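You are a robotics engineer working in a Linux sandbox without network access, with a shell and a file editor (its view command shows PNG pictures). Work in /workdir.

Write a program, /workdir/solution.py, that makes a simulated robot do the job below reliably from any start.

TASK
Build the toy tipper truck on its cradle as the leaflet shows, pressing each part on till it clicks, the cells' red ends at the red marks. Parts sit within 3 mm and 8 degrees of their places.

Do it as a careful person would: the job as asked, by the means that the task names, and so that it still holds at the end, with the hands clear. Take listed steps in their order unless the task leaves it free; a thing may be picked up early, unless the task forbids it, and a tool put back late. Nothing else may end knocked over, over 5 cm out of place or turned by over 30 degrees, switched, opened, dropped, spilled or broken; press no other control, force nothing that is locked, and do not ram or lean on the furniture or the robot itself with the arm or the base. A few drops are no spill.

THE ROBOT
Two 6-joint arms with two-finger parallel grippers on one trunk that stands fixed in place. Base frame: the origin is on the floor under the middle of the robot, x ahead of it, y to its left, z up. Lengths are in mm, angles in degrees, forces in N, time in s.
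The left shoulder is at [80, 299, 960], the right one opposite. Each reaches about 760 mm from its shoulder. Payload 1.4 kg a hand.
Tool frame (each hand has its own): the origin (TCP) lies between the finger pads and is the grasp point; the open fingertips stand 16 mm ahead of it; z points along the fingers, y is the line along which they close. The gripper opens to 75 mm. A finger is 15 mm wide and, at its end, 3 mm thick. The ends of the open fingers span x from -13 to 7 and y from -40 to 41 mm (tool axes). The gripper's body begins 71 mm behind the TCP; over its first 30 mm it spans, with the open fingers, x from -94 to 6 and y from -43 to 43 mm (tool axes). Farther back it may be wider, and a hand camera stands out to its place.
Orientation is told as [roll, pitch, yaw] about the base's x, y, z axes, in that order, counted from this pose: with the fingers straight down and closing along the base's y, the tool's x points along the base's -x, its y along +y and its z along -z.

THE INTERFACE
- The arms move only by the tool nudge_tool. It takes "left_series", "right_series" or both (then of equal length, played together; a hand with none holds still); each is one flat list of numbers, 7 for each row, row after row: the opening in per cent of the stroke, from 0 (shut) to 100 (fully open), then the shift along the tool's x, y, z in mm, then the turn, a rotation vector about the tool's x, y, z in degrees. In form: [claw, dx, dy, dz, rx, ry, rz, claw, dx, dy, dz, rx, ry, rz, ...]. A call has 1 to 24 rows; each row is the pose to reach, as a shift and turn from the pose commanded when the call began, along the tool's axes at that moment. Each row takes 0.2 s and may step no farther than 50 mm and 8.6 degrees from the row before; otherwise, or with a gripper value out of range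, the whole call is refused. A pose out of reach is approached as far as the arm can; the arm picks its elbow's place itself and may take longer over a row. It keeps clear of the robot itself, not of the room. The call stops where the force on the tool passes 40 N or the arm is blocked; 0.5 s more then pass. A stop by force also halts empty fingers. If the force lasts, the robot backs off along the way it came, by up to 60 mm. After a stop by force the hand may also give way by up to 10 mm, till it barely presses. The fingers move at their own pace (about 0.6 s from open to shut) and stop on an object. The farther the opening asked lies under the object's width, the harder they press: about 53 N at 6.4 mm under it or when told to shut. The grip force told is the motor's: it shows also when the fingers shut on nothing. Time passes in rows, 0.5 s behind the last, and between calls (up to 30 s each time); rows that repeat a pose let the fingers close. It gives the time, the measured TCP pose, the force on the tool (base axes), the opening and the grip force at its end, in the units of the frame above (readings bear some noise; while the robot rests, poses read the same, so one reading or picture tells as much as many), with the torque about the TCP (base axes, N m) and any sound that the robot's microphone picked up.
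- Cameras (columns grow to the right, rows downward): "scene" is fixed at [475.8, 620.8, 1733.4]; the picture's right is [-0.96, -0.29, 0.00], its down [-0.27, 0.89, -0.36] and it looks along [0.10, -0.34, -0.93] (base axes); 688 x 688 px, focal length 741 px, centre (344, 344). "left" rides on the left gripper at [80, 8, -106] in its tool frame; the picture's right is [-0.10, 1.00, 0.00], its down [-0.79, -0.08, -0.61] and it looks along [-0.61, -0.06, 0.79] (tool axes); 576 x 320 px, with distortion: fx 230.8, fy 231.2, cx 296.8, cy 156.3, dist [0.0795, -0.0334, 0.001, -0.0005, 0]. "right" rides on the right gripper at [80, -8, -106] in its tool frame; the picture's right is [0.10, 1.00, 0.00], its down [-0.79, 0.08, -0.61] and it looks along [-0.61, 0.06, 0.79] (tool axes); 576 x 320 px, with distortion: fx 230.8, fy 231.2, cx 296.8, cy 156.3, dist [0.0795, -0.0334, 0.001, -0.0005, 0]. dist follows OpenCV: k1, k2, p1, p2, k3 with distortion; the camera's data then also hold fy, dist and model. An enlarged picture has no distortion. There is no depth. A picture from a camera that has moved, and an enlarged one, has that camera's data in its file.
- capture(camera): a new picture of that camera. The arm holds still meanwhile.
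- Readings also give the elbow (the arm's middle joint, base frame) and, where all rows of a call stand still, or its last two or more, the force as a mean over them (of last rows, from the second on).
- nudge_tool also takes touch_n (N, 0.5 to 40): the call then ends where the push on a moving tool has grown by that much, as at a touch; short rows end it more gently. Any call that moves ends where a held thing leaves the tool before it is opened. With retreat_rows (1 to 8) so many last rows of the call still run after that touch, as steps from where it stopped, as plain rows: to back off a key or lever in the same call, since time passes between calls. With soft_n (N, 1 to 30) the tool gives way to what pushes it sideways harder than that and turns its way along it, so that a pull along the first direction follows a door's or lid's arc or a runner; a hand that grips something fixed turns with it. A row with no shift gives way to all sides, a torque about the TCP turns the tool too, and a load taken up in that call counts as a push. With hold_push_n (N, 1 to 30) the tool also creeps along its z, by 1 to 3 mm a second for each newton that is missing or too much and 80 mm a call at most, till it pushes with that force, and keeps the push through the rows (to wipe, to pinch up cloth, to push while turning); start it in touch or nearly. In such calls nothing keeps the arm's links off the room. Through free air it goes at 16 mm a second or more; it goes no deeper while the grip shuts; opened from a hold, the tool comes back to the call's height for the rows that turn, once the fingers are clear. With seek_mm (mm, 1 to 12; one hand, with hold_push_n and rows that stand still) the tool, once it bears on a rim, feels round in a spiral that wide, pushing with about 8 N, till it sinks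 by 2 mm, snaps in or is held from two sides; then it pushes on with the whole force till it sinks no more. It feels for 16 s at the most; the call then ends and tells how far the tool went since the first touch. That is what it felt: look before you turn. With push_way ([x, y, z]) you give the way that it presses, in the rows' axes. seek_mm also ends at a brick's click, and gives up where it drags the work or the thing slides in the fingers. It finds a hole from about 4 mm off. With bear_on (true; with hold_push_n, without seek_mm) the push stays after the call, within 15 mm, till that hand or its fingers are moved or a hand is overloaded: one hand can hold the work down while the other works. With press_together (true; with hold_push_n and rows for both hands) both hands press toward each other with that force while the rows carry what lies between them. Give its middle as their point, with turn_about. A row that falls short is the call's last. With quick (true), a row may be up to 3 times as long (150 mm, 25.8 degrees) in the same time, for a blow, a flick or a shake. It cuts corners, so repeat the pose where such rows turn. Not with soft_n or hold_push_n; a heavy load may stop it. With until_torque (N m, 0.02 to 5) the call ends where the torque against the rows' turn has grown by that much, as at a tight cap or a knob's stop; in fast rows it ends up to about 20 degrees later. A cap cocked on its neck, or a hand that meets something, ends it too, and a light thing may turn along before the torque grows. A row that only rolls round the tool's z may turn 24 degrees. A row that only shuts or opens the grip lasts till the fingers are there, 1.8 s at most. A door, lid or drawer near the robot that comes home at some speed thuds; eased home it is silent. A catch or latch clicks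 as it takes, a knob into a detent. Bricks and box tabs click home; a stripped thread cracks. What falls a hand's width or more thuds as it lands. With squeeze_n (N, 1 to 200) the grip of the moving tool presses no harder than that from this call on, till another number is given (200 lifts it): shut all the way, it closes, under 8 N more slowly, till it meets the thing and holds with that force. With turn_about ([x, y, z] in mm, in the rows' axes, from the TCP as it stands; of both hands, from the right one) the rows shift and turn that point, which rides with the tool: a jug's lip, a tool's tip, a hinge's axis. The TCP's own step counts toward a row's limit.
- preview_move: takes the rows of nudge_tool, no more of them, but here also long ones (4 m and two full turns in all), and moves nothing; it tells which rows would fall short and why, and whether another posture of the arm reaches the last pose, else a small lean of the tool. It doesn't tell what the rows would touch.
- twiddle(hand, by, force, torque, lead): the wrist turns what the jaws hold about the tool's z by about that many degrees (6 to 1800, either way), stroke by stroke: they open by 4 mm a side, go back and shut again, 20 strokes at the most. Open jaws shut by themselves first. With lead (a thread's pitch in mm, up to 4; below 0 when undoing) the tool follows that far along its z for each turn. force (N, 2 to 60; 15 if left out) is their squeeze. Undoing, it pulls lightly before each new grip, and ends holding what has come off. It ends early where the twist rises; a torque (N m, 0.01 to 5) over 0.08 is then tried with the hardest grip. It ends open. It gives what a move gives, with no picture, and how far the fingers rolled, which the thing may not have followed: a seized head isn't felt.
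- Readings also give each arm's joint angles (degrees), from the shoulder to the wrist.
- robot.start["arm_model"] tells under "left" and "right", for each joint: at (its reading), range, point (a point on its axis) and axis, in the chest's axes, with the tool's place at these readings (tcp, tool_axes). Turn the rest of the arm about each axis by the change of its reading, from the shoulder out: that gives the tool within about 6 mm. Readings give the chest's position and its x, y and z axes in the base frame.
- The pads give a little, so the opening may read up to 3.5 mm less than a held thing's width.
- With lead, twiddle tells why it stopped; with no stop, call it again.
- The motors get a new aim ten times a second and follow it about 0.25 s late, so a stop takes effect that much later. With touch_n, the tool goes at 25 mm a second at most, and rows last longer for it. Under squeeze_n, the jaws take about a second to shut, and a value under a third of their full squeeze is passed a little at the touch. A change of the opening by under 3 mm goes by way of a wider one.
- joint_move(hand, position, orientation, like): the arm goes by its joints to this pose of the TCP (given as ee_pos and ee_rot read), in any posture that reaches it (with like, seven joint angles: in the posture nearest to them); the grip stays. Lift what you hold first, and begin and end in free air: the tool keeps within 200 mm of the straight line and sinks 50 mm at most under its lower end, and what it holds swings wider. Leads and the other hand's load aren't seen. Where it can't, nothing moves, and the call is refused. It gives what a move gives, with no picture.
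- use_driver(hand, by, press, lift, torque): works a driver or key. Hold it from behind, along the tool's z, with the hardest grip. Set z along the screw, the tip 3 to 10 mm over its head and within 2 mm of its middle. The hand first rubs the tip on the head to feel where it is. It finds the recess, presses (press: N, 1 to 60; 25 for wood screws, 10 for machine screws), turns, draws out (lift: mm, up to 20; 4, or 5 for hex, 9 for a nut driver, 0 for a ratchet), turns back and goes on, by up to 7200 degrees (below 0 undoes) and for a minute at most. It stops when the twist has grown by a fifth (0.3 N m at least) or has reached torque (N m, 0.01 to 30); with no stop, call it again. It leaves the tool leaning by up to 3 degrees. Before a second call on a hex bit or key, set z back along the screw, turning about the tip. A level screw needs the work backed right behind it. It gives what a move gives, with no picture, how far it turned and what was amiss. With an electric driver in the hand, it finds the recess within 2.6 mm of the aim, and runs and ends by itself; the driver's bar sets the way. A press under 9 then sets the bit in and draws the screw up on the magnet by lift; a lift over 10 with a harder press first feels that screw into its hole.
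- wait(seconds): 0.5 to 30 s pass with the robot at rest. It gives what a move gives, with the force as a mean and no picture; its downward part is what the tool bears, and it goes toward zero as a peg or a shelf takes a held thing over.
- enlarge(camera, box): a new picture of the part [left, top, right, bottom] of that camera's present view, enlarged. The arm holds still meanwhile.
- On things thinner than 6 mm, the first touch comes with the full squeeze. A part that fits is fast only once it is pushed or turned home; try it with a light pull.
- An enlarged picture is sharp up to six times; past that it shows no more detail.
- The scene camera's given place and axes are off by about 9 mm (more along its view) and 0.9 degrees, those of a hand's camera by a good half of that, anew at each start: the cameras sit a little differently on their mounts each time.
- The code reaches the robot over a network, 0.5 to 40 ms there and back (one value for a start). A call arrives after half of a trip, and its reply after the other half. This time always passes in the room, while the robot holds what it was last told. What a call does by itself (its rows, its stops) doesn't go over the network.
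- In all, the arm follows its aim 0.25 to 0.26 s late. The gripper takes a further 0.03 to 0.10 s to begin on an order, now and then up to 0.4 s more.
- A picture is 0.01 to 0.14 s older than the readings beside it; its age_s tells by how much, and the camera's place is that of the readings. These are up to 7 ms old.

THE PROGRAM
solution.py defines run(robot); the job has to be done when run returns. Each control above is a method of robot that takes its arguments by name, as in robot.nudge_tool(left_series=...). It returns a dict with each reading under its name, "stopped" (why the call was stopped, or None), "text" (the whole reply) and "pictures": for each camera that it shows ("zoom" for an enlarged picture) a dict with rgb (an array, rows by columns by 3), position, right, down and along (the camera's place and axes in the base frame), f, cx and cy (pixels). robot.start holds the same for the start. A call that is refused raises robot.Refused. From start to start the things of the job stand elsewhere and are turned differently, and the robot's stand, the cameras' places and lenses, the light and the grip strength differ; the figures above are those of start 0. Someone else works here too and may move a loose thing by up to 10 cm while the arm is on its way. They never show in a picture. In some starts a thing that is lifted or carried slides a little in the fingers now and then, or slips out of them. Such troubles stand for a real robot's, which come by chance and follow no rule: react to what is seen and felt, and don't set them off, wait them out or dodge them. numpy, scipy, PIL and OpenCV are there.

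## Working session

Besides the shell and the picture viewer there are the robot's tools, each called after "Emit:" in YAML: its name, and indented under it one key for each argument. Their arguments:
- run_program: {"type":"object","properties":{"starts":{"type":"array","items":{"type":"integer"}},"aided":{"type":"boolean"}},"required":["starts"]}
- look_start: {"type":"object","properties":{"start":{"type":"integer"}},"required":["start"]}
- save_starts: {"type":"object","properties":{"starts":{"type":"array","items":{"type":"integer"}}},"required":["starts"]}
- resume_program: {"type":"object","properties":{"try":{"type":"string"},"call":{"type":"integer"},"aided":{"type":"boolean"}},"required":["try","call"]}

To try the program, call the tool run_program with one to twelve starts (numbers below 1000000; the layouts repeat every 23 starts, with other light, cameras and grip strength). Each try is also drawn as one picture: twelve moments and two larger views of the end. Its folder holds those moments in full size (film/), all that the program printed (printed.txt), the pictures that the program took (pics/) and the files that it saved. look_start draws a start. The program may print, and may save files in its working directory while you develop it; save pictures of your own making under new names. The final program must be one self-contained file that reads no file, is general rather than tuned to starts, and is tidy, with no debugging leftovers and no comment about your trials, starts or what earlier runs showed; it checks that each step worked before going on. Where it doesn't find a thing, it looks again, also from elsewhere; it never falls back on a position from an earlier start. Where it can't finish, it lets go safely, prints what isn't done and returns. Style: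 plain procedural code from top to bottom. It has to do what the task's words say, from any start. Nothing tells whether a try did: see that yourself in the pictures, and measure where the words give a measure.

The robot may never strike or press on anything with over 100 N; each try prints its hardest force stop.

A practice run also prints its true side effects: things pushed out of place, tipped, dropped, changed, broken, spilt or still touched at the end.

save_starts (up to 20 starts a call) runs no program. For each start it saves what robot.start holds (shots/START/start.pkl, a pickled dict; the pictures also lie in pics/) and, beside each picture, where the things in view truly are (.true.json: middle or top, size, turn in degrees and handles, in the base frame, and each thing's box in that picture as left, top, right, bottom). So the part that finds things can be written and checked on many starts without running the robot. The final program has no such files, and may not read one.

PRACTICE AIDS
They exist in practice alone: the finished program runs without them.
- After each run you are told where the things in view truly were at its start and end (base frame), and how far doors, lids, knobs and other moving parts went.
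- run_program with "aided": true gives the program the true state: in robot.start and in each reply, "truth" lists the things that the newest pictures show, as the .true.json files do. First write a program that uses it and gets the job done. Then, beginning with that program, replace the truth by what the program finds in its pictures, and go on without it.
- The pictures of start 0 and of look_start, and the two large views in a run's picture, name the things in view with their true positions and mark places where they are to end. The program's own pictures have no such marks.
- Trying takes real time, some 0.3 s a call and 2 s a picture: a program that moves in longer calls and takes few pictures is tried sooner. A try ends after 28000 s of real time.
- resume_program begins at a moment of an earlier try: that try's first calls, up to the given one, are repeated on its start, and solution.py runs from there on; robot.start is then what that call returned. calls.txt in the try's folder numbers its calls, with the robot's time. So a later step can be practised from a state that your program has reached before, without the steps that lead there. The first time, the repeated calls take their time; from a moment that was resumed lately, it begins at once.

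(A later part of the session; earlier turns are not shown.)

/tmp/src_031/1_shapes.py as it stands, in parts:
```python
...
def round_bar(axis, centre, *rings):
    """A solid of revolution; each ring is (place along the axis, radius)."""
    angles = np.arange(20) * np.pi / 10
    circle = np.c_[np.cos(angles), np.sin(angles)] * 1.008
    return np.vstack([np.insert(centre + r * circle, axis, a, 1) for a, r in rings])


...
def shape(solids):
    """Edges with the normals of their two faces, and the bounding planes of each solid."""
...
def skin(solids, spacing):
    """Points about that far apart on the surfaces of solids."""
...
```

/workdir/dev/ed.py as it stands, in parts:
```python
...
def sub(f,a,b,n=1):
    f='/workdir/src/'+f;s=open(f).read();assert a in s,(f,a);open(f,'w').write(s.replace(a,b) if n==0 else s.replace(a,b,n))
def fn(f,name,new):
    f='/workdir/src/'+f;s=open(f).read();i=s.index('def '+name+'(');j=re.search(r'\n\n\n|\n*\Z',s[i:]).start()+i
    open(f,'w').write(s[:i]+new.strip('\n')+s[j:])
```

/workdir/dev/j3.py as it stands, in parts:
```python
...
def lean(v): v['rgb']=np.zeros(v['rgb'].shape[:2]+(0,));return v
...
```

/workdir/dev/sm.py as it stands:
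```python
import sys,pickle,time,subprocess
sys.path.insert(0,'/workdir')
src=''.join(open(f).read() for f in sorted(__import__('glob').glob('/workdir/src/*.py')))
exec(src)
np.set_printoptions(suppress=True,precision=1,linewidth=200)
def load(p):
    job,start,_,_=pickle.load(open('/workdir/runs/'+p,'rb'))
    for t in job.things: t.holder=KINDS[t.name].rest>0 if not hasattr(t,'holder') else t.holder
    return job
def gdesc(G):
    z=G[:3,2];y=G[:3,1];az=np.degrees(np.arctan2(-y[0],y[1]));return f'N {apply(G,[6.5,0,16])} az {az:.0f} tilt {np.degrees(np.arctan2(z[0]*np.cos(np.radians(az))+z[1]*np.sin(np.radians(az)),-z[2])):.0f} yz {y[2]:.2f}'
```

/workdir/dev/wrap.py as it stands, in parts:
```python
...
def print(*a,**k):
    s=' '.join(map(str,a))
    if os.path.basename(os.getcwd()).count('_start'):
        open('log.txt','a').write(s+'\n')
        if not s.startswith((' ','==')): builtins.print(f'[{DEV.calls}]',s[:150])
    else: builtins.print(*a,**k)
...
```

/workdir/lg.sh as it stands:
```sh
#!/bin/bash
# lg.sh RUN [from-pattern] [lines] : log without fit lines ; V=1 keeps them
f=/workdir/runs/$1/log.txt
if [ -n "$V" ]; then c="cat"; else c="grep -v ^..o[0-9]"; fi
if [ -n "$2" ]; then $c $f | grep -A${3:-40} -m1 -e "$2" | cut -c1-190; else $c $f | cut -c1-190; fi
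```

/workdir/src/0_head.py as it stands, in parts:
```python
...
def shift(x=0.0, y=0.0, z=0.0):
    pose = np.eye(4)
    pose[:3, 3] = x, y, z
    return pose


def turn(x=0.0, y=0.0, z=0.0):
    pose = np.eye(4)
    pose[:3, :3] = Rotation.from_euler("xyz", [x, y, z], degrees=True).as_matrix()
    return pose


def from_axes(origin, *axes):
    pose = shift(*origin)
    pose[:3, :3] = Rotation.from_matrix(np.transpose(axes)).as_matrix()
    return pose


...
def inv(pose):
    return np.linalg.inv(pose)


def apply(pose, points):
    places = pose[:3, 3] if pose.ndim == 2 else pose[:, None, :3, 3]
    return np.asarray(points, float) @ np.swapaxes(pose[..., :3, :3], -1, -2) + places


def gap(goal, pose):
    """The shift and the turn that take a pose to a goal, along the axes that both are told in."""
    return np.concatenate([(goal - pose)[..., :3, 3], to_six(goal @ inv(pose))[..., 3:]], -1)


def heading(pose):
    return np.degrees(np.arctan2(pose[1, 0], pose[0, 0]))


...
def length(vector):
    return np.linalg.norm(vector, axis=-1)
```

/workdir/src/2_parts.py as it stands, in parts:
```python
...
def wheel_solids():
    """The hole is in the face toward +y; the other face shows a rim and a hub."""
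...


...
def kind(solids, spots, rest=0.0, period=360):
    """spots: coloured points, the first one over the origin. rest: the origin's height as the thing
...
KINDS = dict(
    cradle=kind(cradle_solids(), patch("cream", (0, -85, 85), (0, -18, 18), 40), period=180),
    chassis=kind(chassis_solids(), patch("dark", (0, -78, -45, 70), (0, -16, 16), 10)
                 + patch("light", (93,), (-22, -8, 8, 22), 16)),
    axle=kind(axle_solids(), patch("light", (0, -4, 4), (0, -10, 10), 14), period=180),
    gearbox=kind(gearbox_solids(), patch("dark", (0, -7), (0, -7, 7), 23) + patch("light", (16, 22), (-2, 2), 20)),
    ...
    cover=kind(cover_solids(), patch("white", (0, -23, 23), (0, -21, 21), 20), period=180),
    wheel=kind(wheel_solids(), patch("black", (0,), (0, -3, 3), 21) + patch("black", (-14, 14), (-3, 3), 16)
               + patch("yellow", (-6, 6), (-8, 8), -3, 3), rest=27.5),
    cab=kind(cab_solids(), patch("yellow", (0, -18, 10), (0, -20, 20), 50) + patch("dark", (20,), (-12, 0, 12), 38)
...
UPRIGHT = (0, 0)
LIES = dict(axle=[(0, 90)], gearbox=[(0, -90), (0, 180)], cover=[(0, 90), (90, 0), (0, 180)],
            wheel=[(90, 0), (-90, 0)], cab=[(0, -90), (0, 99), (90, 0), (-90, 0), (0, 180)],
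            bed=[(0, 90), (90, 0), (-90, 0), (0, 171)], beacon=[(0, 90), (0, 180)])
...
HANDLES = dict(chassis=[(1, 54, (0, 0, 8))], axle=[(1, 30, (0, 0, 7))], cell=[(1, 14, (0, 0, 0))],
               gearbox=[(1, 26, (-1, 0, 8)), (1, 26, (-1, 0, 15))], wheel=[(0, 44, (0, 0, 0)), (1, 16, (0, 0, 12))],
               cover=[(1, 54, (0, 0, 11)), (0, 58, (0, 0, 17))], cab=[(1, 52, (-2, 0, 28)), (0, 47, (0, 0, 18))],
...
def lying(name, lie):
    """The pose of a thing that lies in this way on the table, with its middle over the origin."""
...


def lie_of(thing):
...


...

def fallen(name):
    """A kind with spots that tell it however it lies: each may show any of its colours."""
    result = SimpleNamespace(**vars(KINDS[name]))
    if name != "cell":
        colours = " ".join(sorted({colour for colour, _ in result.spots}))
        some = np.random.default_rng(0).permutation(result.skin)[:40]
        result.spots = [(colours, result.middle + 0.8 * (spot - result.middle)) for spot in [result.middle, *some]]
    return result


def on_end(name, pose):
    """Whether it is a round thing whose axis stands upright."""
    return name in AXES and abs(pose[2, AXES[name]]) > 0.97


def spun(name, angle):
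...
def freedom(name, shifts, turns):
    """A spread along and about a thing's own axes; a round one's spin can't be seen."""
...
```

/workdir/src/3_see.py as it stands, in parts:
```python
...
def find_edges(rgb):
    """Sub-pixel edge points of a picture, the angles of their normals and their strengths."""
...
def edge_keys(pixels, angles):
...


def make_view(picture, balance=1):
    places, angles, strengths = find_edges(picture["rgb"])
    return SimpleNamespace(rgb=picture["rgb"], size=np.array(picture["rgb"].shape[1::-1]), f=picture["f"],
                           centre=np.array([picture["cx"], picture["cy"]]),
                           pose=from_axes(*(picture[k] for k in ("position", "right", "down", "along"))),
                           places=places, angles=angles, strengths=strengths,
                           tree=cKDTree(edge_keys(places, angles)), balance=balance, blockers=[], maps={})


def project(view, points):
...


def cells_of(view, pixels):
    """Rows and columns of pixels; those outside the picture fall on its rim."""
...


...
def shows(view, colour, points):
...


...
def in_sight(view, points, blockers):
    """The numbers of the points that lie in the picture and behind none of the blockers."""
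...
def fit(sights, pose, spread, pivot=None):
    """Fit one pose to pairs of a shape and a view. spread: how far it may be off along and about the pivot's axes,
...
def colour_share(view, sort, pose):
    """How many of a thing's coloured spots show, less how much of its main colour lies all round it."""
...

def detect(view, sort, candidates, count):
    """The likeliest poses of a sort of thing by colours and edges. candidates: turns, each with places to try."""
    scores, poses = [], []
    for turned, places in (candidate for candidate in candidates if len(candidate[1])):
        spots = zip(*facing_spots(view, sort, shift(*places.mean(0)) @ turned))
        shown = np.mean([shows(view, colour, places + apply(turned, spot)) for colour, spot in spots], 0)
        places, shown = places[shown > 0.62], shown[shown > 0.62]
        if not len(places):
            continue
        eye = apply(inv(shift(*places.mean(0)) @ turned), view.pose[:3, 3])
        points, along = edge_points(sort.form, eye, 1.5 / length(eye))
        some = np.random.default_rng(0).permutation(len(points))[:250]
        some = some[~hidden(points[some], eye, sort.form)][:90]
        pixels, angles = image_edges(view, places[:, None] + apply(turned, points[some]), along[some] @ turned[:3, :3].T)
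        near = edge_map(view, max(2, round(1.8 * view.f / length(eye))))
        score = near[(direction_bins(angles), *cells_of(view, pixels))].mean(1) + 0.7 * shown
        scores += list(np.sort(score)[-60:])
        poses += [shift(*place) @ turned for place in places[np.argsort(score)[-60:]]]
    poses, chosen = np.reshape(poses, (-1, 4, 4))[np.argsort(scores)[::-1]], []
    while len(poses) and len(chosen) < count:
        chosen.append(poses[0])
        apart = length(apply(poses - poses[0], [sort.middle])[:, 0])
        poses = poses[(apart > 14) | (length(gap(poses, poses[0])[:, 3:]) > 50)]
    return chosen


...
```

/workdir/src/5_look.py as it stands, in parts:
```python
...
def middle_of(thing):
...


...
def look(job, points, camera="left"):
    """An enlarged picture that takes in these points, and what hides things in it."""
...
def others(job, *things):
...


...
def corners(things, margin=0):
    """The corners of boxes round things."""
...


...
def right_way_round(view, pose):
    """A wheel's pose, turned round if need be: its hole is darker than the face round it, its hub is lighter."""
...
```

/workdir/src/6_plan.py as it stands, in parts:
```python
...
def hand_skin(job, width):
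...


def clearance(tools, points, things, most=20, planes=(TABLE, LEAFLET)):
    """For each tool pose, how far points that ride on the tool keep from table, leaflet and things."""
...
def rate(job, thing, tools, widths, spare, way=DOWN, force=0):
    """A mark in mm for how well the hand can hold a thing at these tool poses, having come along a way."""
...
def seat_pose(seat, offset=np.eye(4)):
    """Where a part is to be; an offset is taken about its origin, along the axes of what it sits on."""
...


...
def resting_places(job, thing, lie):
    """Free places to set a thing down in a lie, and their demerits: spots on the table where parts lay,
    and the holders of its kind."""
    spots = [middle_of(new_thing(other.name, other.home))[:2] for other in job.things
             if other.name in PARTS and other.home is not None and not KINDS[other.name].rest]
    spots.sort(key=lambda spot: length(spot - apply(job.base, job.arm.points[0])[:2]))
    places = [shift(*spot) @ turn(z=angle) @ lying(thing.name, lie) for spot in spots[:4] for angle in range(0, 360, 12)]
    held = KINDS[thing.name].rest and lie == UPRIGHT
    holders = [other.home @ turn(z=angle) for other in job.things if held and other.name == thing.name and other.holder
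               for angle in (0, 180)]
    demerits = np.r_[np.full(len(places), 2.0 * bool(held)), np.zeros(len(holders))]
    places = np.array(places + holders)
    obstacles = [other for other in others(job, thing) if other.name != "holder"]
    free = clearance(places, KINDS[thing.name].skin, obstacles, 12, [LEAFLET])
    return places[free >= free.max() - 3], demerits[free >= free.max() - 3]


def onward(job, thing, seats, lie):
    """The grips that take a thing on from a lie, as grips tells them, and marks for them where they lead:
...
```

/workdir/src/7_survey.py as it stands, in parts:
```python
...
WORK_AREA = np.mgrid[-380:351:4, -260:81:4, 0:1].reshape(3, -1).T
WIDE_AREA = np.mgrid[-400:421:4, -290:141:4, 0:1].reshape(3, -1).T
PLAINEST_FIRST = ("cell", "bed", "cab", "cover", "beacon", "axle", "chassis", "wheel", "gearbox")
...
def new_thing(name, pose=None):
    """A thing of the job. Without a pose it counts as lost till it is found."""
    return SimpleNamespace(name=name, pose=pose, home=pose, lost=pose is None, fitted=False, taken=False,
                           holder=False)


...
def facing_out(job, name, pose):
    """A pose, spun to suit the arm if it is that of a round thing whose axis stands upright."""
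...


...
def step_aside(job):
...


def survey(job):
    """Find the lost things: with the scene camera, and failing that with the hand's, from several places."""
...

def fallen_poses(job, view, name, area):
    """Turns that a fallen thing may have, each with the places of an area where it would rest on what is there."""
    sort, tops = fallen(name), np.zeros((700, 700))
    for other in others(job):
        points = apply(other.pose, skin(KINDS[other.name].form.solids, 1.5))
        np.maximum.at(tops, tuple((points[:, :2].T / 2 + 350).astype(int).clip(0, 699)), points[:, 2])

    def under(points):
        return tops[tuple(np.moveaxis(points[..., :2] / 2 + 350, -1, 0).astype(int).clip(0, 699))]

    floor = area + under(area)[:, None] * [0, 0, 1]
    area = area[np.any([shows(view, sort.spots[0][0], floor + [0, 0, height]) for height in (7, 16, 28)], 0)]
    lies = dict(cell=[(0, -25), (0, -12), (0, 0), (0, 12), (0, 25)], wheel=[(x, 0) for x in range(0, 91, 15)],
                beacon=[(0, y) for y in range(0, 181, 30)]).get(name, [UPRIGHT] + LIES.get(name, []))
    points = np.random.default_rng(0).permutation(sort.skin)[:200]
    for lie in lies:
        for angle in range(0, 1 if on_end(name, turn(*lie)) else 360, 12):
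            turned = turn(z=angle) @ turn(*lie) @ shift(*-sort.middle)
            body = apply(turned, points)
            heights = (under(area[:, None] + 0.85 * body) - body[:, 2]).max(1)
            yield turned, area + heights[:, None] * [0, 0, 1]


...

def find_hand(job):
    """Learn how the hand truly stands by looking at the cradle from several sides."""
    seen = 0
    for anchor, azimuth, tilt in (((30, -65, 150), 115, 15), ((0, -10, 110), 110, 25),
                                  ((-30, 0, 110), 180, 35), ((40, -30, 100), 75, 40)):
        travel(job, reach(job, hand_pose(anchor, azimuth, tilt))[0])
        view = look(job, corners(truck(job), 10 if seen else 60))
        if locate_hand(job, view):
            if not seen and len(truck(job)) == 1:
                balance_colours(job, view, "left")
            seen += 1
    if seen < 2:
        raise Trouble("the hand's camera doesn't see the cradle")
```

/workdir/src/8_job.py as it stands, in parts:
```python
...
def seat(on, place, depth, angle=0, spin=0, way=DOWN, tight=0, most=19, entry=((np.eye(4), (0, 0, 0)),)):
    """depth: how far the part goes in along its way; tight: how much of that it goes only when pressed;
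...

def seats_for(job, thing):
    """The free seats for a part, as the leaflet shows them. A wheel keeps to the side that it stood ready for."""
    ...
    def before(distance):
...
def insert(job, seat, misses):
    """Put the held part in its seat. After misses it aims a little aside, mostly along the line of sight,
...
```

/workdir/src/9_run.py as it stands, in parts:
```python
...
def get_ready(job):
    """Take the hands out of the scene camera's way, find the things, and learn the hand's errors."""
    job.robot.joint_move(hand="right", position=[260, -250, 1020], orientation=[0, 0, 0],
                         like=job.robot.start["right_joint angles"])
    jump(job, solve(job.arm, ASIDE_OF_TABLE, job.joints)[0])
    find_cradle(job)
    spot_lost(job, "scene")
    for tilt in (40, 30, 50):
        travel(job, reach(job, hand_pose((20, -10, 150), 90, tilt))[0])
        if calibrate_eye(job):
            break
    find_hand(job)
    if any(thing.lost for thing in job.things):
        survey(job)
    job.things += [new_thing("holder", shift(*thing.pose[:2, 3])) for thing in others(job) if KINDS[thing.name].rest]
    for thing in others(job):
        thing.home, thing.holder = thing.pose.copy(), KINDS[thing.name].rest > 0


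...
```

```bash
cd /workdir && ./lg.sh 033_start28 "FORCED DROP chassis" 175 | grep -v -E '^ (press|go_in)|CK seek|get at' | cut -c1-170
```

```text
FORCED DROP chassis above at [ 6.2 -3.  76.8]
chassis: the chassis left the fingers
 spot_fallen[97] 0.70 [ 6.  0. 59.] up [ 0. -0.  1.] | 0.70 [ 6.  0. 59.] up [ 0. -0.  1.] | 21s
 spot_fallen[103] 0.77 [ 6.  0. 60.] up [ 0. -0.  1.] | 0.77 [ 6.  0. 60.] up [ 0. -0.  1.] | 18s
 spot_fallen[109] 0.69 [ 6. -1. 60.] up [ 0. -0.  1.] | 0.69 [ 6. -1. 60.] up [ 0. -0.  1.] | 22s
 seek_near[112] round [ 6.  -1.5 53.8] r 66 lost False at [ 5.9  0.4 59.8] up [ 0. -0.  1.] h 0 149s
  TRUE [((6.0, -2.0, 60.0), 0, 2)]
 choose_grip[113] chassis at [ 5.9  0.4 59.8] h 0 up [ 0. -0.  1.]: N [50. -0.  8.] az 180 tilt 26 lie None 
 grasp[122] True width 52.9 in hand [-0.9  0.  -1.6 -0.  -0.   0. ] q [ 20.8  60.6  50.2  58.1 111.5  61.6] 16s
 offer[128] 4 calls aside [0. 0. 0.] miss [-0.3  0.8  1.1  0.1  0.1 -0.2] q [ 21.1  58.1  53.7  55.5 113.2  62.2] 16s
 how_far_out[132] 1.5 
 review[138] lost False off [ 0.4 -0.3  0.5 -1.  -0.4  0.1] 
  TRUE chassis [-0.4 -1.6 40.   0. ] 0 [('chassis', '[0. 0. 0. 0.]', 0)]
== CK chassis1 call 139 clock 426.0 real 775
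 choose_grip[139] axle at [  53.4 -193.     7. ] h 102 up [0. 0. 1.]: N [-6.   0.   8.5] az -0 tilt 28 lie None 
 grasp[150] True width 28.9 in hand [-1.3  0.  -0.5  0.   0.2  0. ] q [ -0.1  25.2 128.6   1.1  75.2 -31.5] 17s
FORCED DROP axle lift at [  53.2 -192.3   35.5]
axle: the axle left the fingers
 spot_fallen[161] 0.84 [  49. -192.    7.] up [ 0.1 -0.   1. ] | 0.76 [  49. -192.    8.] up [-1.   0.   0.1] | 14s
 spot_fallen[167] 0.79 [  46. -193.    7.] up [-0. -0.  1.] | 0.77 [  46. -193.    8.] up [0. 0. 1.] | 10s
 spot_fallen[174] 0.82 [  50. -193.    7.] up [-0.1  0.   1. ] | 0.80 [  50. -193.    7.] up [ 0.1 -0.   1. ] | 14s
 seek_near[177] round [  53.3 -191.9   25.4] r 66 lost False at [  50.4 -192.9    7. ] up [0. 0. 1.] h -77 101s
  TRUE [((49.0, -192.0, 7.0), 103, 0)]
 choose_grip[178] axle at [  50.4 -192.9    7. ] h -77 up [0. 0. 1.]: N [ 6.  -0.   8.5] az 180 tilt 28 lie None 
 grasp[187] True width 28.9 in hand [-0.9  0.   0.6  0.   0.   0. ] q [ -0.3  25.6 127.3   2.4  75.2 -31.4] 14s
 offer[198] 9 calls aside [0. 0. 0.] miss [ 0.8 -0.5 -0.8 -0.1  0.  -0.2] q [ 20.6  61.2  44.8  64.7 107.3  61.5] 38s
 how_far_out[205] 0.6 
 review[211] lost False off [ 0.8 -0.2  1.7 -0.  -0.1 -0.4] 8s
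  [217] heard: snap
 poke[220] clicked True 13s
  TRUE chassis [-1.1 -0.8 40.   0. ] 0 [('axle', '[ 60.3   0.7   3.  180. ]', 0)]
== CK axle1 call 221 clock 589.0 real 1007
 choose_grip[221] gearbox at [ -74.4 -200.    11.6] h 91 up [0. 0. 1.]: N [-6.   0.  12.5] az -0 tilt 20 lie (0, 0) 
 grasp[229] True width 24.7 in hand [-2.8  0.  -1.6  0.  -0.2  0. ] q [-12.3  45.   89.5  33.8  73.3 -57.2] 16s
 set_down[242] (0, 0) tool N [  40.5 -204.9   54.8] az 37 tilt 20 30s
 choose_grip[242] gearbox at [  56.2 -193.8   11.6] h 36 up [0. 0. 1.]: N [-1.   0.  12.5] az 180 tilt 44 lie None 
 grasp[254] True width 24.6 in hand [-1.2  0.   0.3  0.   0.5 -0. ] q [ 16.8  40.5 103.8  44.7 133.5  99.8] 29s
 offer[265] 9 calls aside [0. 0. 0.] miss [ 0.7  0.6  0.6 -0.4 -0.1  0.1] q [ 15.8  63.8  46.2  44.2 127.8  50. ] 44s
  [267] heard: snap
  TRUE chassis [-1.1 -0.8 40.   0. ] 0 [('gearbox', '[-61.   -0.9   3.4   1. ]', 0)]
== CK gearbox1 call 271 clock 674.2 real 1155
 choose_grip[271] wheel at [188.7 -41.3  27.5] h -0 up [0. 0. 1.]: N [-0. -4. -5.] az 90 tilt 32 lie None 
 grasp[279] True width 42.4 in hand [-1.6  0.  -0.8  0.   0.3  0. ] q [ 29.5  32.2 113.6   2.8  81.7 -15.5] 22s
 offer[294] 13 calls aside [0. 0. 0.] miss [-0.5  0.8 -0.4  0.2  0.  -0. ] q [  0.4  53.9  67.1  34.7  68.3 -42.1] 64s
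FORCED DROP wheel seat at [-61.9 -55.3  51.2]
wheel: the wheel left the fingers
 spot_fallen[303] 0.87 [-116.    0.   21.] up [0.  0.6 0.8] | 0.86 [-130.  -70.   53.] up [-0.1  0.7  0.7] | 18s
 seek_near[306] round [-62.  -54.7  36.2] r 66 lost False at [-124.4  -79.1   37.8] up [-0.  -0.7  0.7] h -105 52s
  TRUE [((-61.0, -55.0, 22.0), 0, 90)]
 choose_grip[307] wheel at [-124.4  -79.1   37.8] h -105 up [-0.  -0.7  0.7]: N [-0.  4. -5.] az -90 tilt 20 lie (0, 0) 
wheel: the wheel isn't where it was
 spot_fallen[319] 0.93 [-149.  -82.   67.] up [-0.1  0.8  0.5] | 0.81 [-146. -100.   67.] up [-0. -0.  1.] | 18s
 seek_near[322] round [-124.4  -79.1   26.5] r 66 lost False at [-148.6  -81.3   67.4] up [ 0.1 -0.8  0.5] h -98 46s
  TRUE [((-61.0, -55.0, 22.0), 0, 90)]
 choose_grip[323] wheel at [-148.6  -81.3   67.4] h -98 up [ 0.1 -0.8  0.5]: W N [-148.2  -81.9   59.2] az 172 tilt 49 lie (0, 0) 
 grasp[327] False width 60.2  
 choose_grip[327] wheel at [-140.1  -75.7   67.4] h 82 up [-0.1  0.8  0.6]: W N [-140.3  -76.2   59.3] az 172 tilt 54 lie (0, 0) 
wheel: the wheel isn't where it was
 spot_fallen[342] 0.80 [-146. -101.   61.] up [-0. -0.  1.] | 0.79 [-111.  -10.   38.] up [-0.   0.5  0.9] | 20s
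 spot_fallen[348] 0.85 [-109.   -9.   39.] up [-0.   0.5  0.9] | 0.85 [-149.  -99.   68.] up [-0.  0.  1.] | 19s
 seek_near[351] round [-133.8  -74.8   47.2] r 66 lost False at [-149.2  -98.6   68.8] up [0. 0. 1.] h -36 83s
  TRUE [((-61.0, -55.0, 22.0), 0, 90)]
 choose_grip[352] wheel at [-149.2  -98.6   68.8] h -36 up [0. 0. 1.]: N [-0.2  0.   3.8] az 180 tilt 54 lie (0, 0) 
wheel: the wheel isn't where it was
 spot_fallen[363] 0.80 [-135.  -85.   57.] up [0.  0.7 0.7] | 0.72 [-161.  -63.   69.] up [0.  0.8 0.6] | 21s
 spot_fallen[369] 0.94 [-126.  -85.   41.] up [0. 0. 1.] | 0.93 [-134.  -83.   63.] up [ 0. -0.  1.] | 23s
 seek_near[372] round [-149.2  -98.6   48.1] r 66 lost False at [-134.4  -82.9   63.9] up [ 0. -0.  1.] h -12 89s
  TRUE [((-61.0, -55.0, 22.0), 0, 90)]
 choose_grip[373] wheel at [-134.4  -82.9   63.9] h -12 up [ 0. -0.  1.]: N [-0. -4. -5.] az 90 tilt 48 lie None 
wheel: the wheel isn't where it was
 spot_fallen[385] 0.83 [-151.  -63.   71.] up [0.  0.8 0.6] | 0.79 [-129.  -69.   55.] up [-0.1  0.7  0.7] | 22s
 spot_fallen[391] 0.87 [-146.  -64.   67.] up [0.  0.8 0.6] | 0.81 [-131.  -69.   51.] up [0.  0.7 0.7] | 17s
 seek_near[394] round [-134.4  -82.9   44.7] r 66 lost False at [-145.8  -64.5   68.2] up [-0.  -0.8  0.6] h -106 88s
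  TRUE [((-61.0, -55.0, 22.0), 0, 90)]
 choose_grip[395] wheel at [-145.8  -64.5   68.2] h -106 up [-0.  -0.8  0.6]: W N [-144.9  -64.4   60. ] az 164 tilt 47 lie (0, 0) 
 grasp[399] False width 60.0  
 choose_grip[399] wheel at [-141.6  -69.7   68.2] h 73 up [0.  0.8 0.6]: W N [-141.7  -69.3   60. ] az 163 tilt 53 lie (0, 0) 
wheel: the wheel isn't where it was
 spot_fallen[413] 0.91 [-118.   -2.   23.] up [-0.   0.5  0.9] | 0.83 [-147.  -98.   66.] up [0. 0. 1.] | 30s
 spot_fallen[419] 0.79 [-145. -100.   63.] up [0. 0. 1.] | 0.72 [-128.  -82.   43.] up [-0.   0.6  0.8] | 20s
 spot_fallen[425] 0.87 [-113.   -2.   33.] up [-0.   0.5  0.9] | 0.75 [-130.  -74.   56.] up [-0.1  0.7  0.7] | 15s
 seek_near[428] round [-135.7  -70.1   47.7] r 66 lost False at [-118.7   -2.2   22.8] up [ 0.  -0.5  0.9] h -89 135s
  TRUE [((-61.0, -55.0, 22.0), 0, 90)]
  TRUE chassis [-1.1 -0.8 40.   0. ] 0 []
== CK wheel0 call 469 clock 1149.7 real 1932
FAILED wheel Trouble("the wheel can't be fitted")
 choose_grip[472] wheel at [269.1 -41.2  27.5] h -0 up [0. 0. 1.]: N [-0. -4. -5.] az 90 tilt 32 lie None 
 grasp[483] True width 42.6 in hand [-0.9  0.   0.2  0.   0.4  0. ] q [ 41.8  29.5 117.7   0.3  88.6  -4.9] 21s
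 offer[519] 34 calls aside [0. 0. 0.] miss [  9.4  -6.9 -13.1  -2.3  -1.9   0.1] q [ -0.1  54.   64.9  34.3  66.8 -43.6] 116s
FORCED DROP wheel seat at [-74.1 -46.2  64.2]
wheel: the wheel doesn't show in the fingers
wheel: the wheel doesn't show in the fingers
wheel: the wheel doesn't show in the fingers
 set_down[552] (0, 0) tool N [272.6 -45.7  60.6] az 90 tilt 31 28s
 choose_grip[552] wheel at [271.9 -39.   27.5] h -0 up [ 0. -0.  1.]: N [-0. -4. -5.] az 90 tilt 32 lie None 
wheel: the wheel isn't where it was
 spot_fallen[563] 1.05 [271. -73.  19.] up [0.  1.  0.1] | 1.03 [271. -73.  20.] up [0.  1.  0.1] | 10s
 seek_near[566] round [271.9 -39.   19.2] r 66 lost False at [270.8 -72.6  19.5] up [-0.  1. -0.] h -178 28s
  TRUE [((-54.0, -47.0, 22.0), -14, 90), ((268.0, -73.0, 14.0), -96, 180)]
 choose_grip[567] wheel at [270.8 -72.6  19.5] h -178 up [-0.  1. -0.]: W N [271.1 -79.1  14.5] az 92 tilt -0 lie (90, 0) 
 grasp[575] True width 42.5 in hand [-0.   0.  -0.4  0.   0.3  0. ] q [41.5 48.8 83.1 47.3 89.2 -3.3] 13s
 set_down[589] (90, 0) tool N [  58.5 -187.8   48. ] az -114 tilt 0 25s
 choose_grip[589] wheel at [  56.2 -193.8    8.2] h -24 up [0. 1. 0.]: W N [  58.5 -188.6   11.5] az -114 tilt -39 lie (0, 0) 
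 grasp[611] True width 41.8 in hand [ 7.6 -0.   3.1  0.  -0.2  0. ] q [-18.3  39.4 127.3  10.3  50.8  91. ] 39s
 set_down[625] (0, 0) tool N [  56.9 -194.7   70. ] az -150 tilt 51 25s
 choose_grip[625] wheel at [  56.2 -193.8   22. ] h -60 up [0. 0. 1.]: N [-0. -4. -5.] az 90 tilt 32 lie None 
 grasp[637] True width 42.8 in hand [-0.4  0.  -2.9  0.   0.1  0. ] q [  -4.4   39.5  100.6   51.6   59.4 -115.2] 20s
 offer[650] 11 calls aside [0. 0. 0.] miss [-0.5  0.7  0.2 -0.2 -0.   0. ] q [ 11.9  37.8  97.6  17.1  72.  -32.7] 44s
  [653] heard: snap
  TRUE chassis [-1.1 -0.8 40.   0. ] 0 [('wheel', '[ 61.  -36.7  10.    1. ]', 90)]
== CK wheel1 call 657 clock 1476.6 real 2393
 choose_grip[657] wheel at [188.3  19.1  27.5] h 1 up [0. 0. 1.]: N [-0. -4. -5.] az 90 tilt 32 lie None 
 grasp[662] False width 59.4  
 choose_grip[662] wheel at [184.8  17.3  27.5] h -180 up [ 0. -0.  1.]: N [ 0. -3. -5.] az -90 tilt 28 lie None 
 grasp[670] True width 42.4 in hand [-1.1  0.  -0.3  0.   0.2  0. ] q [ 31.9  44.1  91.   14.6  83.1 -13.6] 14s
 offer[688] 16 calls aside [0. 0. 0.] miss [ 0.8  0.2  0.4  0.2  0.1 -0. ] q [ 18.9  62.9  49.1  41.5  77.4 -25.5] 50s
FORCED DROP wheel seat at [57.7 49.1 49.9]
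wheel: the wheel left the fingers
 spot_fallen[697] 0.89 [21. -0. 72.] up [0.1 0.7 0.7] | 0.73 [69. -2. 79.] up [0.1 0.7 0.7] | 19s
 seek_near[700] round [57.4 49.2 35.1] r 66 lost False at [45.  57.2 24. ] up [ 0.1 -0.7  0.7] h -174 46s
  TRUE [((-54.0, -47.0, 22.0), -14, 90), ((59.0, 43.0, 22.0), 2, 88)]
```

```bash
cd /workdir && ls runs/033_start26/pics | grep -v json | sed -n 1,200p | tr '\n' ' ' | cut -c1-900; echo; sed -n '155,162p' runs/033_start26/calls.txt; cat > /tmp/t4.py <<'E'
exec(open('/workdir/dev/sm.py').read())
WB0=shift(601,175.8,748)@turn(z=-135)
for p in ('0129','0135','0141'):
    job,view,thing,area,seats,count,truth=pickle.load(open(f'/workdir/runs/033_start26/sf{p}.pkl','rb'))
    print(p,[(t['name'],apply(inv(WB0),t['centre']).round()) for t in truth if 'gear' in t['name']])
job=load('033_start9/ck_seek54.pkl');t=job.things[1];seats=seats_for(job,t)
poses,widths,dem,seated=onward(job,t,seats,UPRIGHT)
for sp in (12,5):
    here=rate(job,t,t.pose@poses,widths,sp);print(here)
print(seated)
for o in others(job,t): print(o.name,o.pose[:2,3],clearance(t.pose@poses[[0,4,8]],hand_skin(job,66),[o],9,[]))
E
python3 /tmp/t4.py; grep -A12 "doesn't show in the fingers" runs/031_start1/log.txt | grep -v '^  o' | head -12 | cut -c1-200
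```

```text
000_left.png 000_right.png 000_scene.png 003_scene.png 004_zoom.png 005_zoom.png 007_zoom.png 008_zoom.png 009_zoom.png 011_zoom.png 013_zoom.png 015_zoom.png 016_zoom.png 018_zoom.png 020_zoom.png 022_zoom.png 024_zoom.png 026_zoom.png 028_zoom.png 029_zoom.png 031_zoom.png 038_zoom.png 040_zoom.png 042_zoom.png 046_zoom.png 049_zoom.png 053_zoom.png 058_zoom.png 064_zoom.png 071_zoom.png 077_zoom.png 084_zoom.png 091_zoom.png 095_zoom.png 099_zoom.png 100_zoom.png 106_zoom.png 111_zoom.png 116_zoom.png 120_zoom.png 126_zoom.png 127_zoom.png 128_scene.png 134_zoom.png 140_zoom.png 143_zoom.png 157_zoom.png 158_zoom.png 160_zoom.png 161_zoom.png 164_zoom.png 165_zoom.png 167_zoom.png 168_zoom.png 171_zoom.png 172_zoom.png 174_zoom.png 175_zoom.png 176_scene.png 188_scene.png 192_zoom.png 199_zoom.png 200_zoom.png 202_scene.png 206_zoom.png 211_zoom.png 214_zoom.png 218_zoom.png 233_zoom.

155 368.5 s nudge_tool
156 369.8 s nudge_tool
157 369.9 s capture
158 372.8 s nudge_tool
159 375.8 s nudge_tool
160 376.5 s joint_move
161 376.5 s enlarge
162 378.5 s nudge_tool
0129 [('drive gearbox', array([ -28., -168.,   11.]))]
0135 [('drive gearbox', array([ -28., -168.,   11.]))]
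0141 [('drive gearbox', array([ -28., -168.,   11.]))]
[ -1.3  -1.5  -1.8  -2.1  -2.5  -1.3  -1.9  -0.4   0.2   0.3   1.3   1.5 -10.8 -12.1 -13.4 -14.9 -99.  -99.  -99.  -99.  -99.  -99.  -99.  -99.  -99. ]
[  0.4   0.6   0.7   0.8   0.9   1.1   1.5   1.7   2.2   2.3   3.7   3.7 -10.8 -12.1 -13.4 -14.9 -99.  -99.  -99.  -99.  -99.  -99.  -99.  -99.  -99. ]
[-96.    1.2   2.4   3.2   3.9   4.5   5.    5.5   5.9   6.2   6.6   5.5 -99.  -99.  -99.  -99.  -99.  -99.  -99.  -99.  -99.  -99.  -99.  -99.  -99. ]
cradle [0. 0.] [-1.3 -2.5  0.2]
axle [  31.8 -159.3] [9. 9. 9.]
gearbox [ -79.2 -180. ] [9. 9. 9.]
cell [ 172.7 -123.3] [9. 9. 9.]
cell [ 172.9 -161.8] [9. 9. 9.]
cover [-166.2 -187.5] [9. 9. 9.]
wheel [188.8 -41.2] [9. 9. 9.]
wheel [269.1 -41.2] [9. 9. 9.]
wheel [269.   19.2] [9. 9. 9.]
wheel [188.7  19.3] [9. 9. 9.]
cab [-196.9  -72.5] [9. 9. 9.]
bed [-246.8   26.4] [9. 9. 9.]
beacon [-293.2 -112.6] [9. 9. 9.]
holder [ 172.7 -123.3] [9. 9. 9.]
holder [ 172.9 -161.8] [9. 9. 9.]
holder [188.8 -41.2] [9. 9. 9.]
holder [269.1 -41.2] [9. 9. 9.]
holder [269.   19.2] [9. 9. 9.]
holder [188.7  19.3] [9. 9. 9.]
wheel: the wheel doesn't show in the fingers
  [477] stopped in row 1 (left hand): the held thing left the tool; the commanded pose is now the measured one
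wheel: the wheel left the fingers
 spot wheel 1.02 [-213.3  -45.7] h 5
 spot wheel 0.69 [-190.9  -44.1] h 7
 spot wheel 0.67 [ 352.9 -251.7] h 8
wheel: the hand can't get at the wheel
wheel: the hand can't get at the wheel
wheel: the hand can't get at the wheel
wheel: the hand can't get at the wheel
wheel: the hand can't get at the wheel
wheel: the hand can't get at the wheel
```

```bash
cd /workdir && python3 - <<'E'
import json,glob,cv2
for r in ('033_start9','033_start26','031_start1'):
    L=[]
    for f in sorted(glob.glob(f'runs/{r}/pics/*zoom.json')):
        j=json.load(open(f))
        if j['position'][2]>1500 and j['f']<1400: L.append((f.split('/')[-1],round(j['f']),[round(v,3) for v in j['along']],j['cx'],j['cy'],cv2.imread(f[:-4]+'png').shape))
    print(r,L)
E
```

```text
033_start9 [('005_zoom.json', 889, [0.116, -0.203, -0.972], 369.6, 358.4, (688, 688, 3)), ('070_zoom.json', 889, [0.116, -0.203, -0.972], 369.6, 358.4, (688, 688, 3))]
033_start26 [('005_zoom.json', 859, [0.33, -0.028, -0.944], 332.8, 311.5, (688, 688, 3)), ('199_zoom.json', 859, [0.33, -0.028, -0.944], 332.8, 311.5, (688, 688, 3)), ('280_zoom.json', 752, [0.33, -0.028, -0.944], 332.6, 332.6, (688, 688, 3)), ('715_zoom.json', 752, [0.33, -0.028, -0.944], 332.6, 332.6, (688, 688, 3))]
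031_start1 [('005_zoom.json', 880, [-0.04, -0.39, -0.92], 410.2, 277.8, (688, 688, 3)), ('399_zoom.json', 880, [-0.04, -0.39, -0.92], 410.2, 277.8, (688, 688, 3)), ('532_zoom.json', 880, [-0.04, -0.39, -0.92], 410.2, 277.8, (688, 688, 3))]
```

```bash
cd /workdir && python3 - <<'E'
import cv2,numpy as np
rows=[]
for r,a,b in (('033_start9','005','070'),('033_start26','280','715'),('031_start1','399','532')):
    A,B=(cv2.imread(f'runs/{r}/pics/{k}_zoom.png').astype(np.float32) for k in (a,b))
    d=abs(cv2.GaussianBlur(B-A,(0,0),1.0)).max(2);print(r,np.percentile(d,[25,50,75,90]),np.median(B/A.clip(1),(0,1)))
    rows.append(np.hstack([B,cv2.applyColorMap((d*8).clip(0,255).astype(np.uint8),cv2.COLORMAP_INFERNO)])[100:560])
cv2.imwrite('v/a.png',np.vstack(rows))
E
```

```text
033_start9 [3.52587199 4.39196062 5.80345488 7.55977278] [1.0362694 1.036036  1.0357143]
033_start26 [0.44557247 0.66054076 1.01118156 3.05679536] [1. 1. 1.]
031_start1 [0.43628621 0.64161256 0.94363457 1.79477571] [1. 1. 1.][ WARN:0@0.568] global loadsave.cpp:1063 imwrite_ Unsupported depth image for selected encoder is fallbacked to CV_8U.
```

View /workdir/v/a.png

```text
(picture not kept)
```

```bash
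cd /workdir && cp -r src /tmp/src_033 && cat > /tmp/e1.py <<'E'
import sys;sys.path.insert(0,'/workdir/dev')
from ed import *
# ---- parts
sub('2_parts.py','''    wheel=kind(wheel_solids(), patch("black", (0,), (0, -3, 3), 21) + patch("black", (-14, 14), (-3, 3), 16)
               + patch("yellow", (-6, 6), (-8, 8), -3, 3), rest=27.5),''','''    wheel=kind(wheel_solids(), patch("black", (0,), (0, -3, 3), 21) + patch("black", (-14, 14), (-3, 3), 16)
               + patch("yellow", (-6, 6), (-8, 8), -3, 3), rest=27.5),''')
fn('2_parts.py','fallen','''
def fallen(name):
    """A kind with spots that tell it however it lies: some that show its colours, and some that show a change."""
    result = SimpleNamespace(**vars(KINDS[name]))
    some = result.middle + 0.8 * (np.random.default_rng(0).permutation(result.skin)[:40] - result.middle)
    colours = " ".join(sorted({colour for colour, _ in result.spots}))
    result.spots = [(colours, spot) for spot in [result.middle, *some]]
    if name == "cell":
        result.spots = 5 * KINDS[name].spots
    if name == "wheel":
        result.spots = [(colour, spot) for colour, radius in (("black", 18), ("yellow", 8))
                        for spot in round_bar(1, (0, 0), (-7, radius), (7, radius))[::2]]
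    result.spots = result.spots + [("change", spot) for spot in some]
    return result
''')
sub('2_parts.py','''wheel=[(0, 44, (0, 0, 0)), (1, 16, (0, 0, 12))],''','''
               wheel=[(0, 44, (0, y, 0)) for y in (0, -5, 5, -9, 9)] + [(1, 16, (0, 0, 12))],''')
# ---- see
sub('3_see.py','''def detect(view, sort, candidates, count):''','''def detect(view, sort, candidates, count, least=0.62):''')
sub('3_see.py','places, shown = places[shown > 0.62], shown[shown > 0.62]','places, shown = places[shown > least], shown[shown > least]')
sub('3_see.py','''def make_view(picture, balance=1):
    places, angles, strengths = find_edges(picture["rgb"])
    return SimpleNamespace(rgb=picture["rgb"], size=np.array(picture["rgb"].shape[1::-1]), f=picture["f"],
                           centre=np.array([picture["cx"], picture["cy"]]),
                           pose=from_axes(*(picture[k] for k in ("position", "right", "down", "along"))),
                           places=places, angles=angles, strengths=strengths,
                           tree=cKDTree(edge_keys(places, angles)), balance=balance, blockers=[], maps={})
''','''def set_edges(view, places, angles, strengths):
    view.places, view.angles, view.strengths = places, angles, strengths
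    view.tree = cKDTree(edge_keys(places, angles))


def make_view(picture, balance=1):
    view = SimpleNamespace(rgb=picture["rgb"], size=np.array(picture["rgb"].shape[1::-1]), f=picture["f"],
                           centre=np.array([picture["cx"], picture["cy"]]),
                           pose=from_axes(*(picture[k] for k in ("position", "right", "down", "along"))),
                           balance=balance, blockers=[], maps={})
    set_edges(view, *find_edges(view.rgb))
    return view
''')
# ---- survey
s=open('/workdir/src/7_survey.py').read()
i=s.index('def fallen_poses(');j=s.index('def find_hand(')
new='''def note_table(job, thing):
    """Keep a picture of the table with a thing blotted out, to tell later where that thing has got to."""
    step_aside(job)
    view = look(job, WIDE_AREA, "scene")
    job.before = view.rgb.astype(np.float32)
    if not thing.lost:
        cv2.fillConvexPoly(job.before, cv2.convexHull(project(view, corners([thing])).astype(np.int32)), (-99,) * 3)


def changes(job, view):
    """Masks of the largest patches in which a view differs from the picture that was kept."""
    gain = np.median((view.rgb + 1.0) / (job.before.clip(0) + 1))
    difference = abs(cv2.GaussianBlur(view.rgb - gain * job.before, (0, 0), 1)).max(2)
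    mask = cv2.morphologyEx(np.uint8(difference > 9 + 3 * np.median(difference)), cv2.MORPH_OPEN, np.ones((3, 3)))
    count, labels = cv2.connectedComponents(cv2.dilate(mask, np.ones((13, 13))))
    patches = [mask * (labels == label) for label in range(1, count)]
    return sorted((patch for patch in patches if patch.sum() > 30), key=lambda patch: -int(patch.sum()))[:4]


def look_at_change(job, view, patch):
    """A close view of a patch of change, with no edges but those in it."""
    pixels = np.argwhere(patch)[:, ::-1]
    rays = np.c_[(np.vstack([pixels.min(0) - 10, pixels.max(0) + 10]) - view.centre) / view.f, np.ones(2)]
    close = look(job, apply(view.pose, 1000 * rays), "scene")
    scale = close.f / view.f
    mask = cv2.warpAffine(patch, np.c_[scale * np.eye(2), close.centre - scale * (view.centre - 0.5)], close.size)
    close.maps["change"] = mask > 0
    inside = cv2.dilate(mask, np.ones((int(6 * scale),) * 2))[cells_of(close, close.places)] > 0
    set_edges(close, close.places[inside], close.angles[inside], close.strengths[inside])
    return close


def fallen_poses(job, view, name):
    """Turns that a fallen thing may have, each with the places near a change where it would rest on what is there."""
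    sort, tops = KINDS[name], np.zeros((700, 700))
    for other in others(job):
        points = apply(other.pose, skin(KINDS[other.name].form.solids, 1.5))
        np.maximum.at(tops, tuple((points[:, :2].T / 2 + 350).astype(int).clip(0, 699)), points[:, 2])

    def under(points):
        return tops[tuple(np.moveaxis(points[..., :2] / 2 + 350, -1, 0).astype(int).clip(0, 699))]

    floor = WIDE_AREA + under(WIDE_AREA)[:, None] * [0, 0, 1]
    area = WIDE_AREA[np.any([shows(view, "change", floor + [0, 0, height]) for height in (7, 16, 28, 44)], 0)]
    lies = dict(cell=[(0, -25), (0, -12), (0, 0), (0, 12), (0, 25)], wheel=[(x, 0) for x in range(0, 91, 15)],
                beacon=[(0, y) for y in range(0, 181, 30)]).get(name, [UPRIGHT] + LIES.get(name, []))
    points = np.random.default_rng(0).permutation(sort.skin)[:200]
    for lie in lies:
        for angle in range(0, 1 if on_end(name, turn(*lie)) else 360, 12):
            turned = turn(z=angle) @ turn(*lie) @ shift(*-sort.middle)
            body = apply(turned, points)
            heights = (under(area[:, None] + 0.85 * body) - body[:, 2]).max(1)
            yield turned, area + heights[:, None] * [0, 0, 1]


def levelled(thing):
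    """A thing's pose, made to rest flat on the table if it nearly does."""
    flat = lying(thing.name, lie_of(thing))
    flat = shift(*middle_of(thing)[:2]) @ turn(z=heading(thing.pose @ inv(flat))) @ flat
    off = gap(thing.pose, flat)
    return flat if off[2] < 4.5 and length(off[3:]) < 9 else thing.pose


def fit_fallen(view, name, pose):
    """The score and the pose of a fit that lets a thing lean."""
    middle = pose @ shift(*KINDS[name].middle)
    spread = np.diag(np.array(freedom(name, 3, 7), float))
    spread[:3, :3] = middle[:3, :3].T * [3, 3, 1.5]
    result = fit([(KINDS[name].form, view)], pose, spread[:, spread.any(0)], middle)
    return result.share * result.count / (result.count + 50) + 0.6 * colour_share(view, fallen(name), result.pose), result.pose


def spot_fallen(job, view, thing, seats):
    """The best score and pose for a thing that may lie anyhow, or in a seat, in a view of a change."""
    poses = detect(view, fallen(thing.name), fallen_poses(job, view, thing.name), 10, 0.3)
    poses += [shift(*-2 * seat.way) @ seat_pose(seat) for seat in seats if in_sight(view, seat_pose(seat)[None, :3, 3], []).size]
    return max([(0, None)] + [fit_fallen(view, thing.name, pose) for pose in poses], key=lambda result: result[0])


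def seek(job, thing, seats):
    """Find a thing that fell or was moved: among what has changed on the table, or else anywhere."""
    step_aside(job)
    view, best = look(job, WIDE_AREA, "scene"), 0.62
    for patch in changes(job, view):
        close = look_at_change(job, view, patch)
        score, pose = spot_fallen(job, close, thing, seats) if len(close.places) > 30 else (0, None)
        if score > best:
            pose = right_way_round(close, pose) if thing.name == "wheel" else pose
            best, thing.pose, thing.lost = score, facing_out(job, thing.name, pose), False
            thing.pose = levelled(thing)
    if thing.lost:
        survey(job)


'''
s=s[:i]+new+s[j:]
s=s.replace('''lost=pose is None, fitted=False, taken=False,
                           holder=False)''','lost=pose is None, fitted=False, taken=False)')
s=s.replace('WIDE_AREA = np.mgrid[-400:421:4, -290:141:4, 0:1]','WIDE_AREA = np.mgrid[-400:421:3, -290:141:3, 0:1]')
open('/workdir/src/7_survey.py','w').write(s)
sub('9_run.py','thing.home, thing.holder = thing.pose.copy(), KINDS[thing.name].rest > 0','thing.home = thing.pose.copy()')
sub('6_plan.py','''if held and other.name == thing.name and other.holder
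               for angle in (0, 180)]''','''if held and other.name == thing.name
               for angle in (0, 180)]''')
E
python3 /tmp/e1.py; grep -n "holder" src/*.py | cut -c1-170; sed -n '/^HANDLES/,/^$/p' src/2_parts.py
```

```text
src/2_parts.py:126:    holder=kind([box(-48, 48, -32, 32, 0, 5.5)], []),
src/6_plan.py:176:    and the holders of its kind."""
src/6_plan.py:182:    holders = [other.home @ turn(z=angle) for other in job.things if held and other.name == thing.name
src/6_plan.py:184:    demerits = np.r_[np.full(len(places), 2.0 * bool(held)), np.zeros(len(holders))]
src/6_plan.py:185:    places = np.array(places + holders)
src/6_plan.py:186:    obstacles = [other for other in others(job, thing) if other.name != "holder"]
src/7_survey.py:71:    for other in (other for other in others(job) if other.name != "holder"):
src/8_job.py:86:        thing.holder = thing.holder and length((thing.pose - thing.home)[:3, 3]) < 12
src/9_run.py:30:    job.things += [new_thing("holder", shift(*thing.pose[:2, 3])) for thing in others(job) if KINDS[thing.name].rest]
HANDLES = dict(chassis=[(1, 54, (0, 0, 8))], axle=[(1, 30, (0, 0, 7))], cell=[(1, 14, (0, 0, 0))],
               gearbox=[(1, 26, (-1, 0, 8)), (1, 26, (-1, 0, 15))], 
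               wheel=[(0, 44, (0, y, 0)) for y in (0, -5, 5, -9, 9)] + [(1, 16, (0, 0, 12))],
               cover=[(1, 54, (0, 0, 11)), (0, 58, (0, 0, 17))], cab=[(1, 52, (-2, 0, 28)), (0, 47, (0, 0, 18))],
               bed=[(1, 58, (20, 0, 20)), (0, 3, (59.5, 0, 36))], beacon=[(1, 16, (0, 0, 7))])
```

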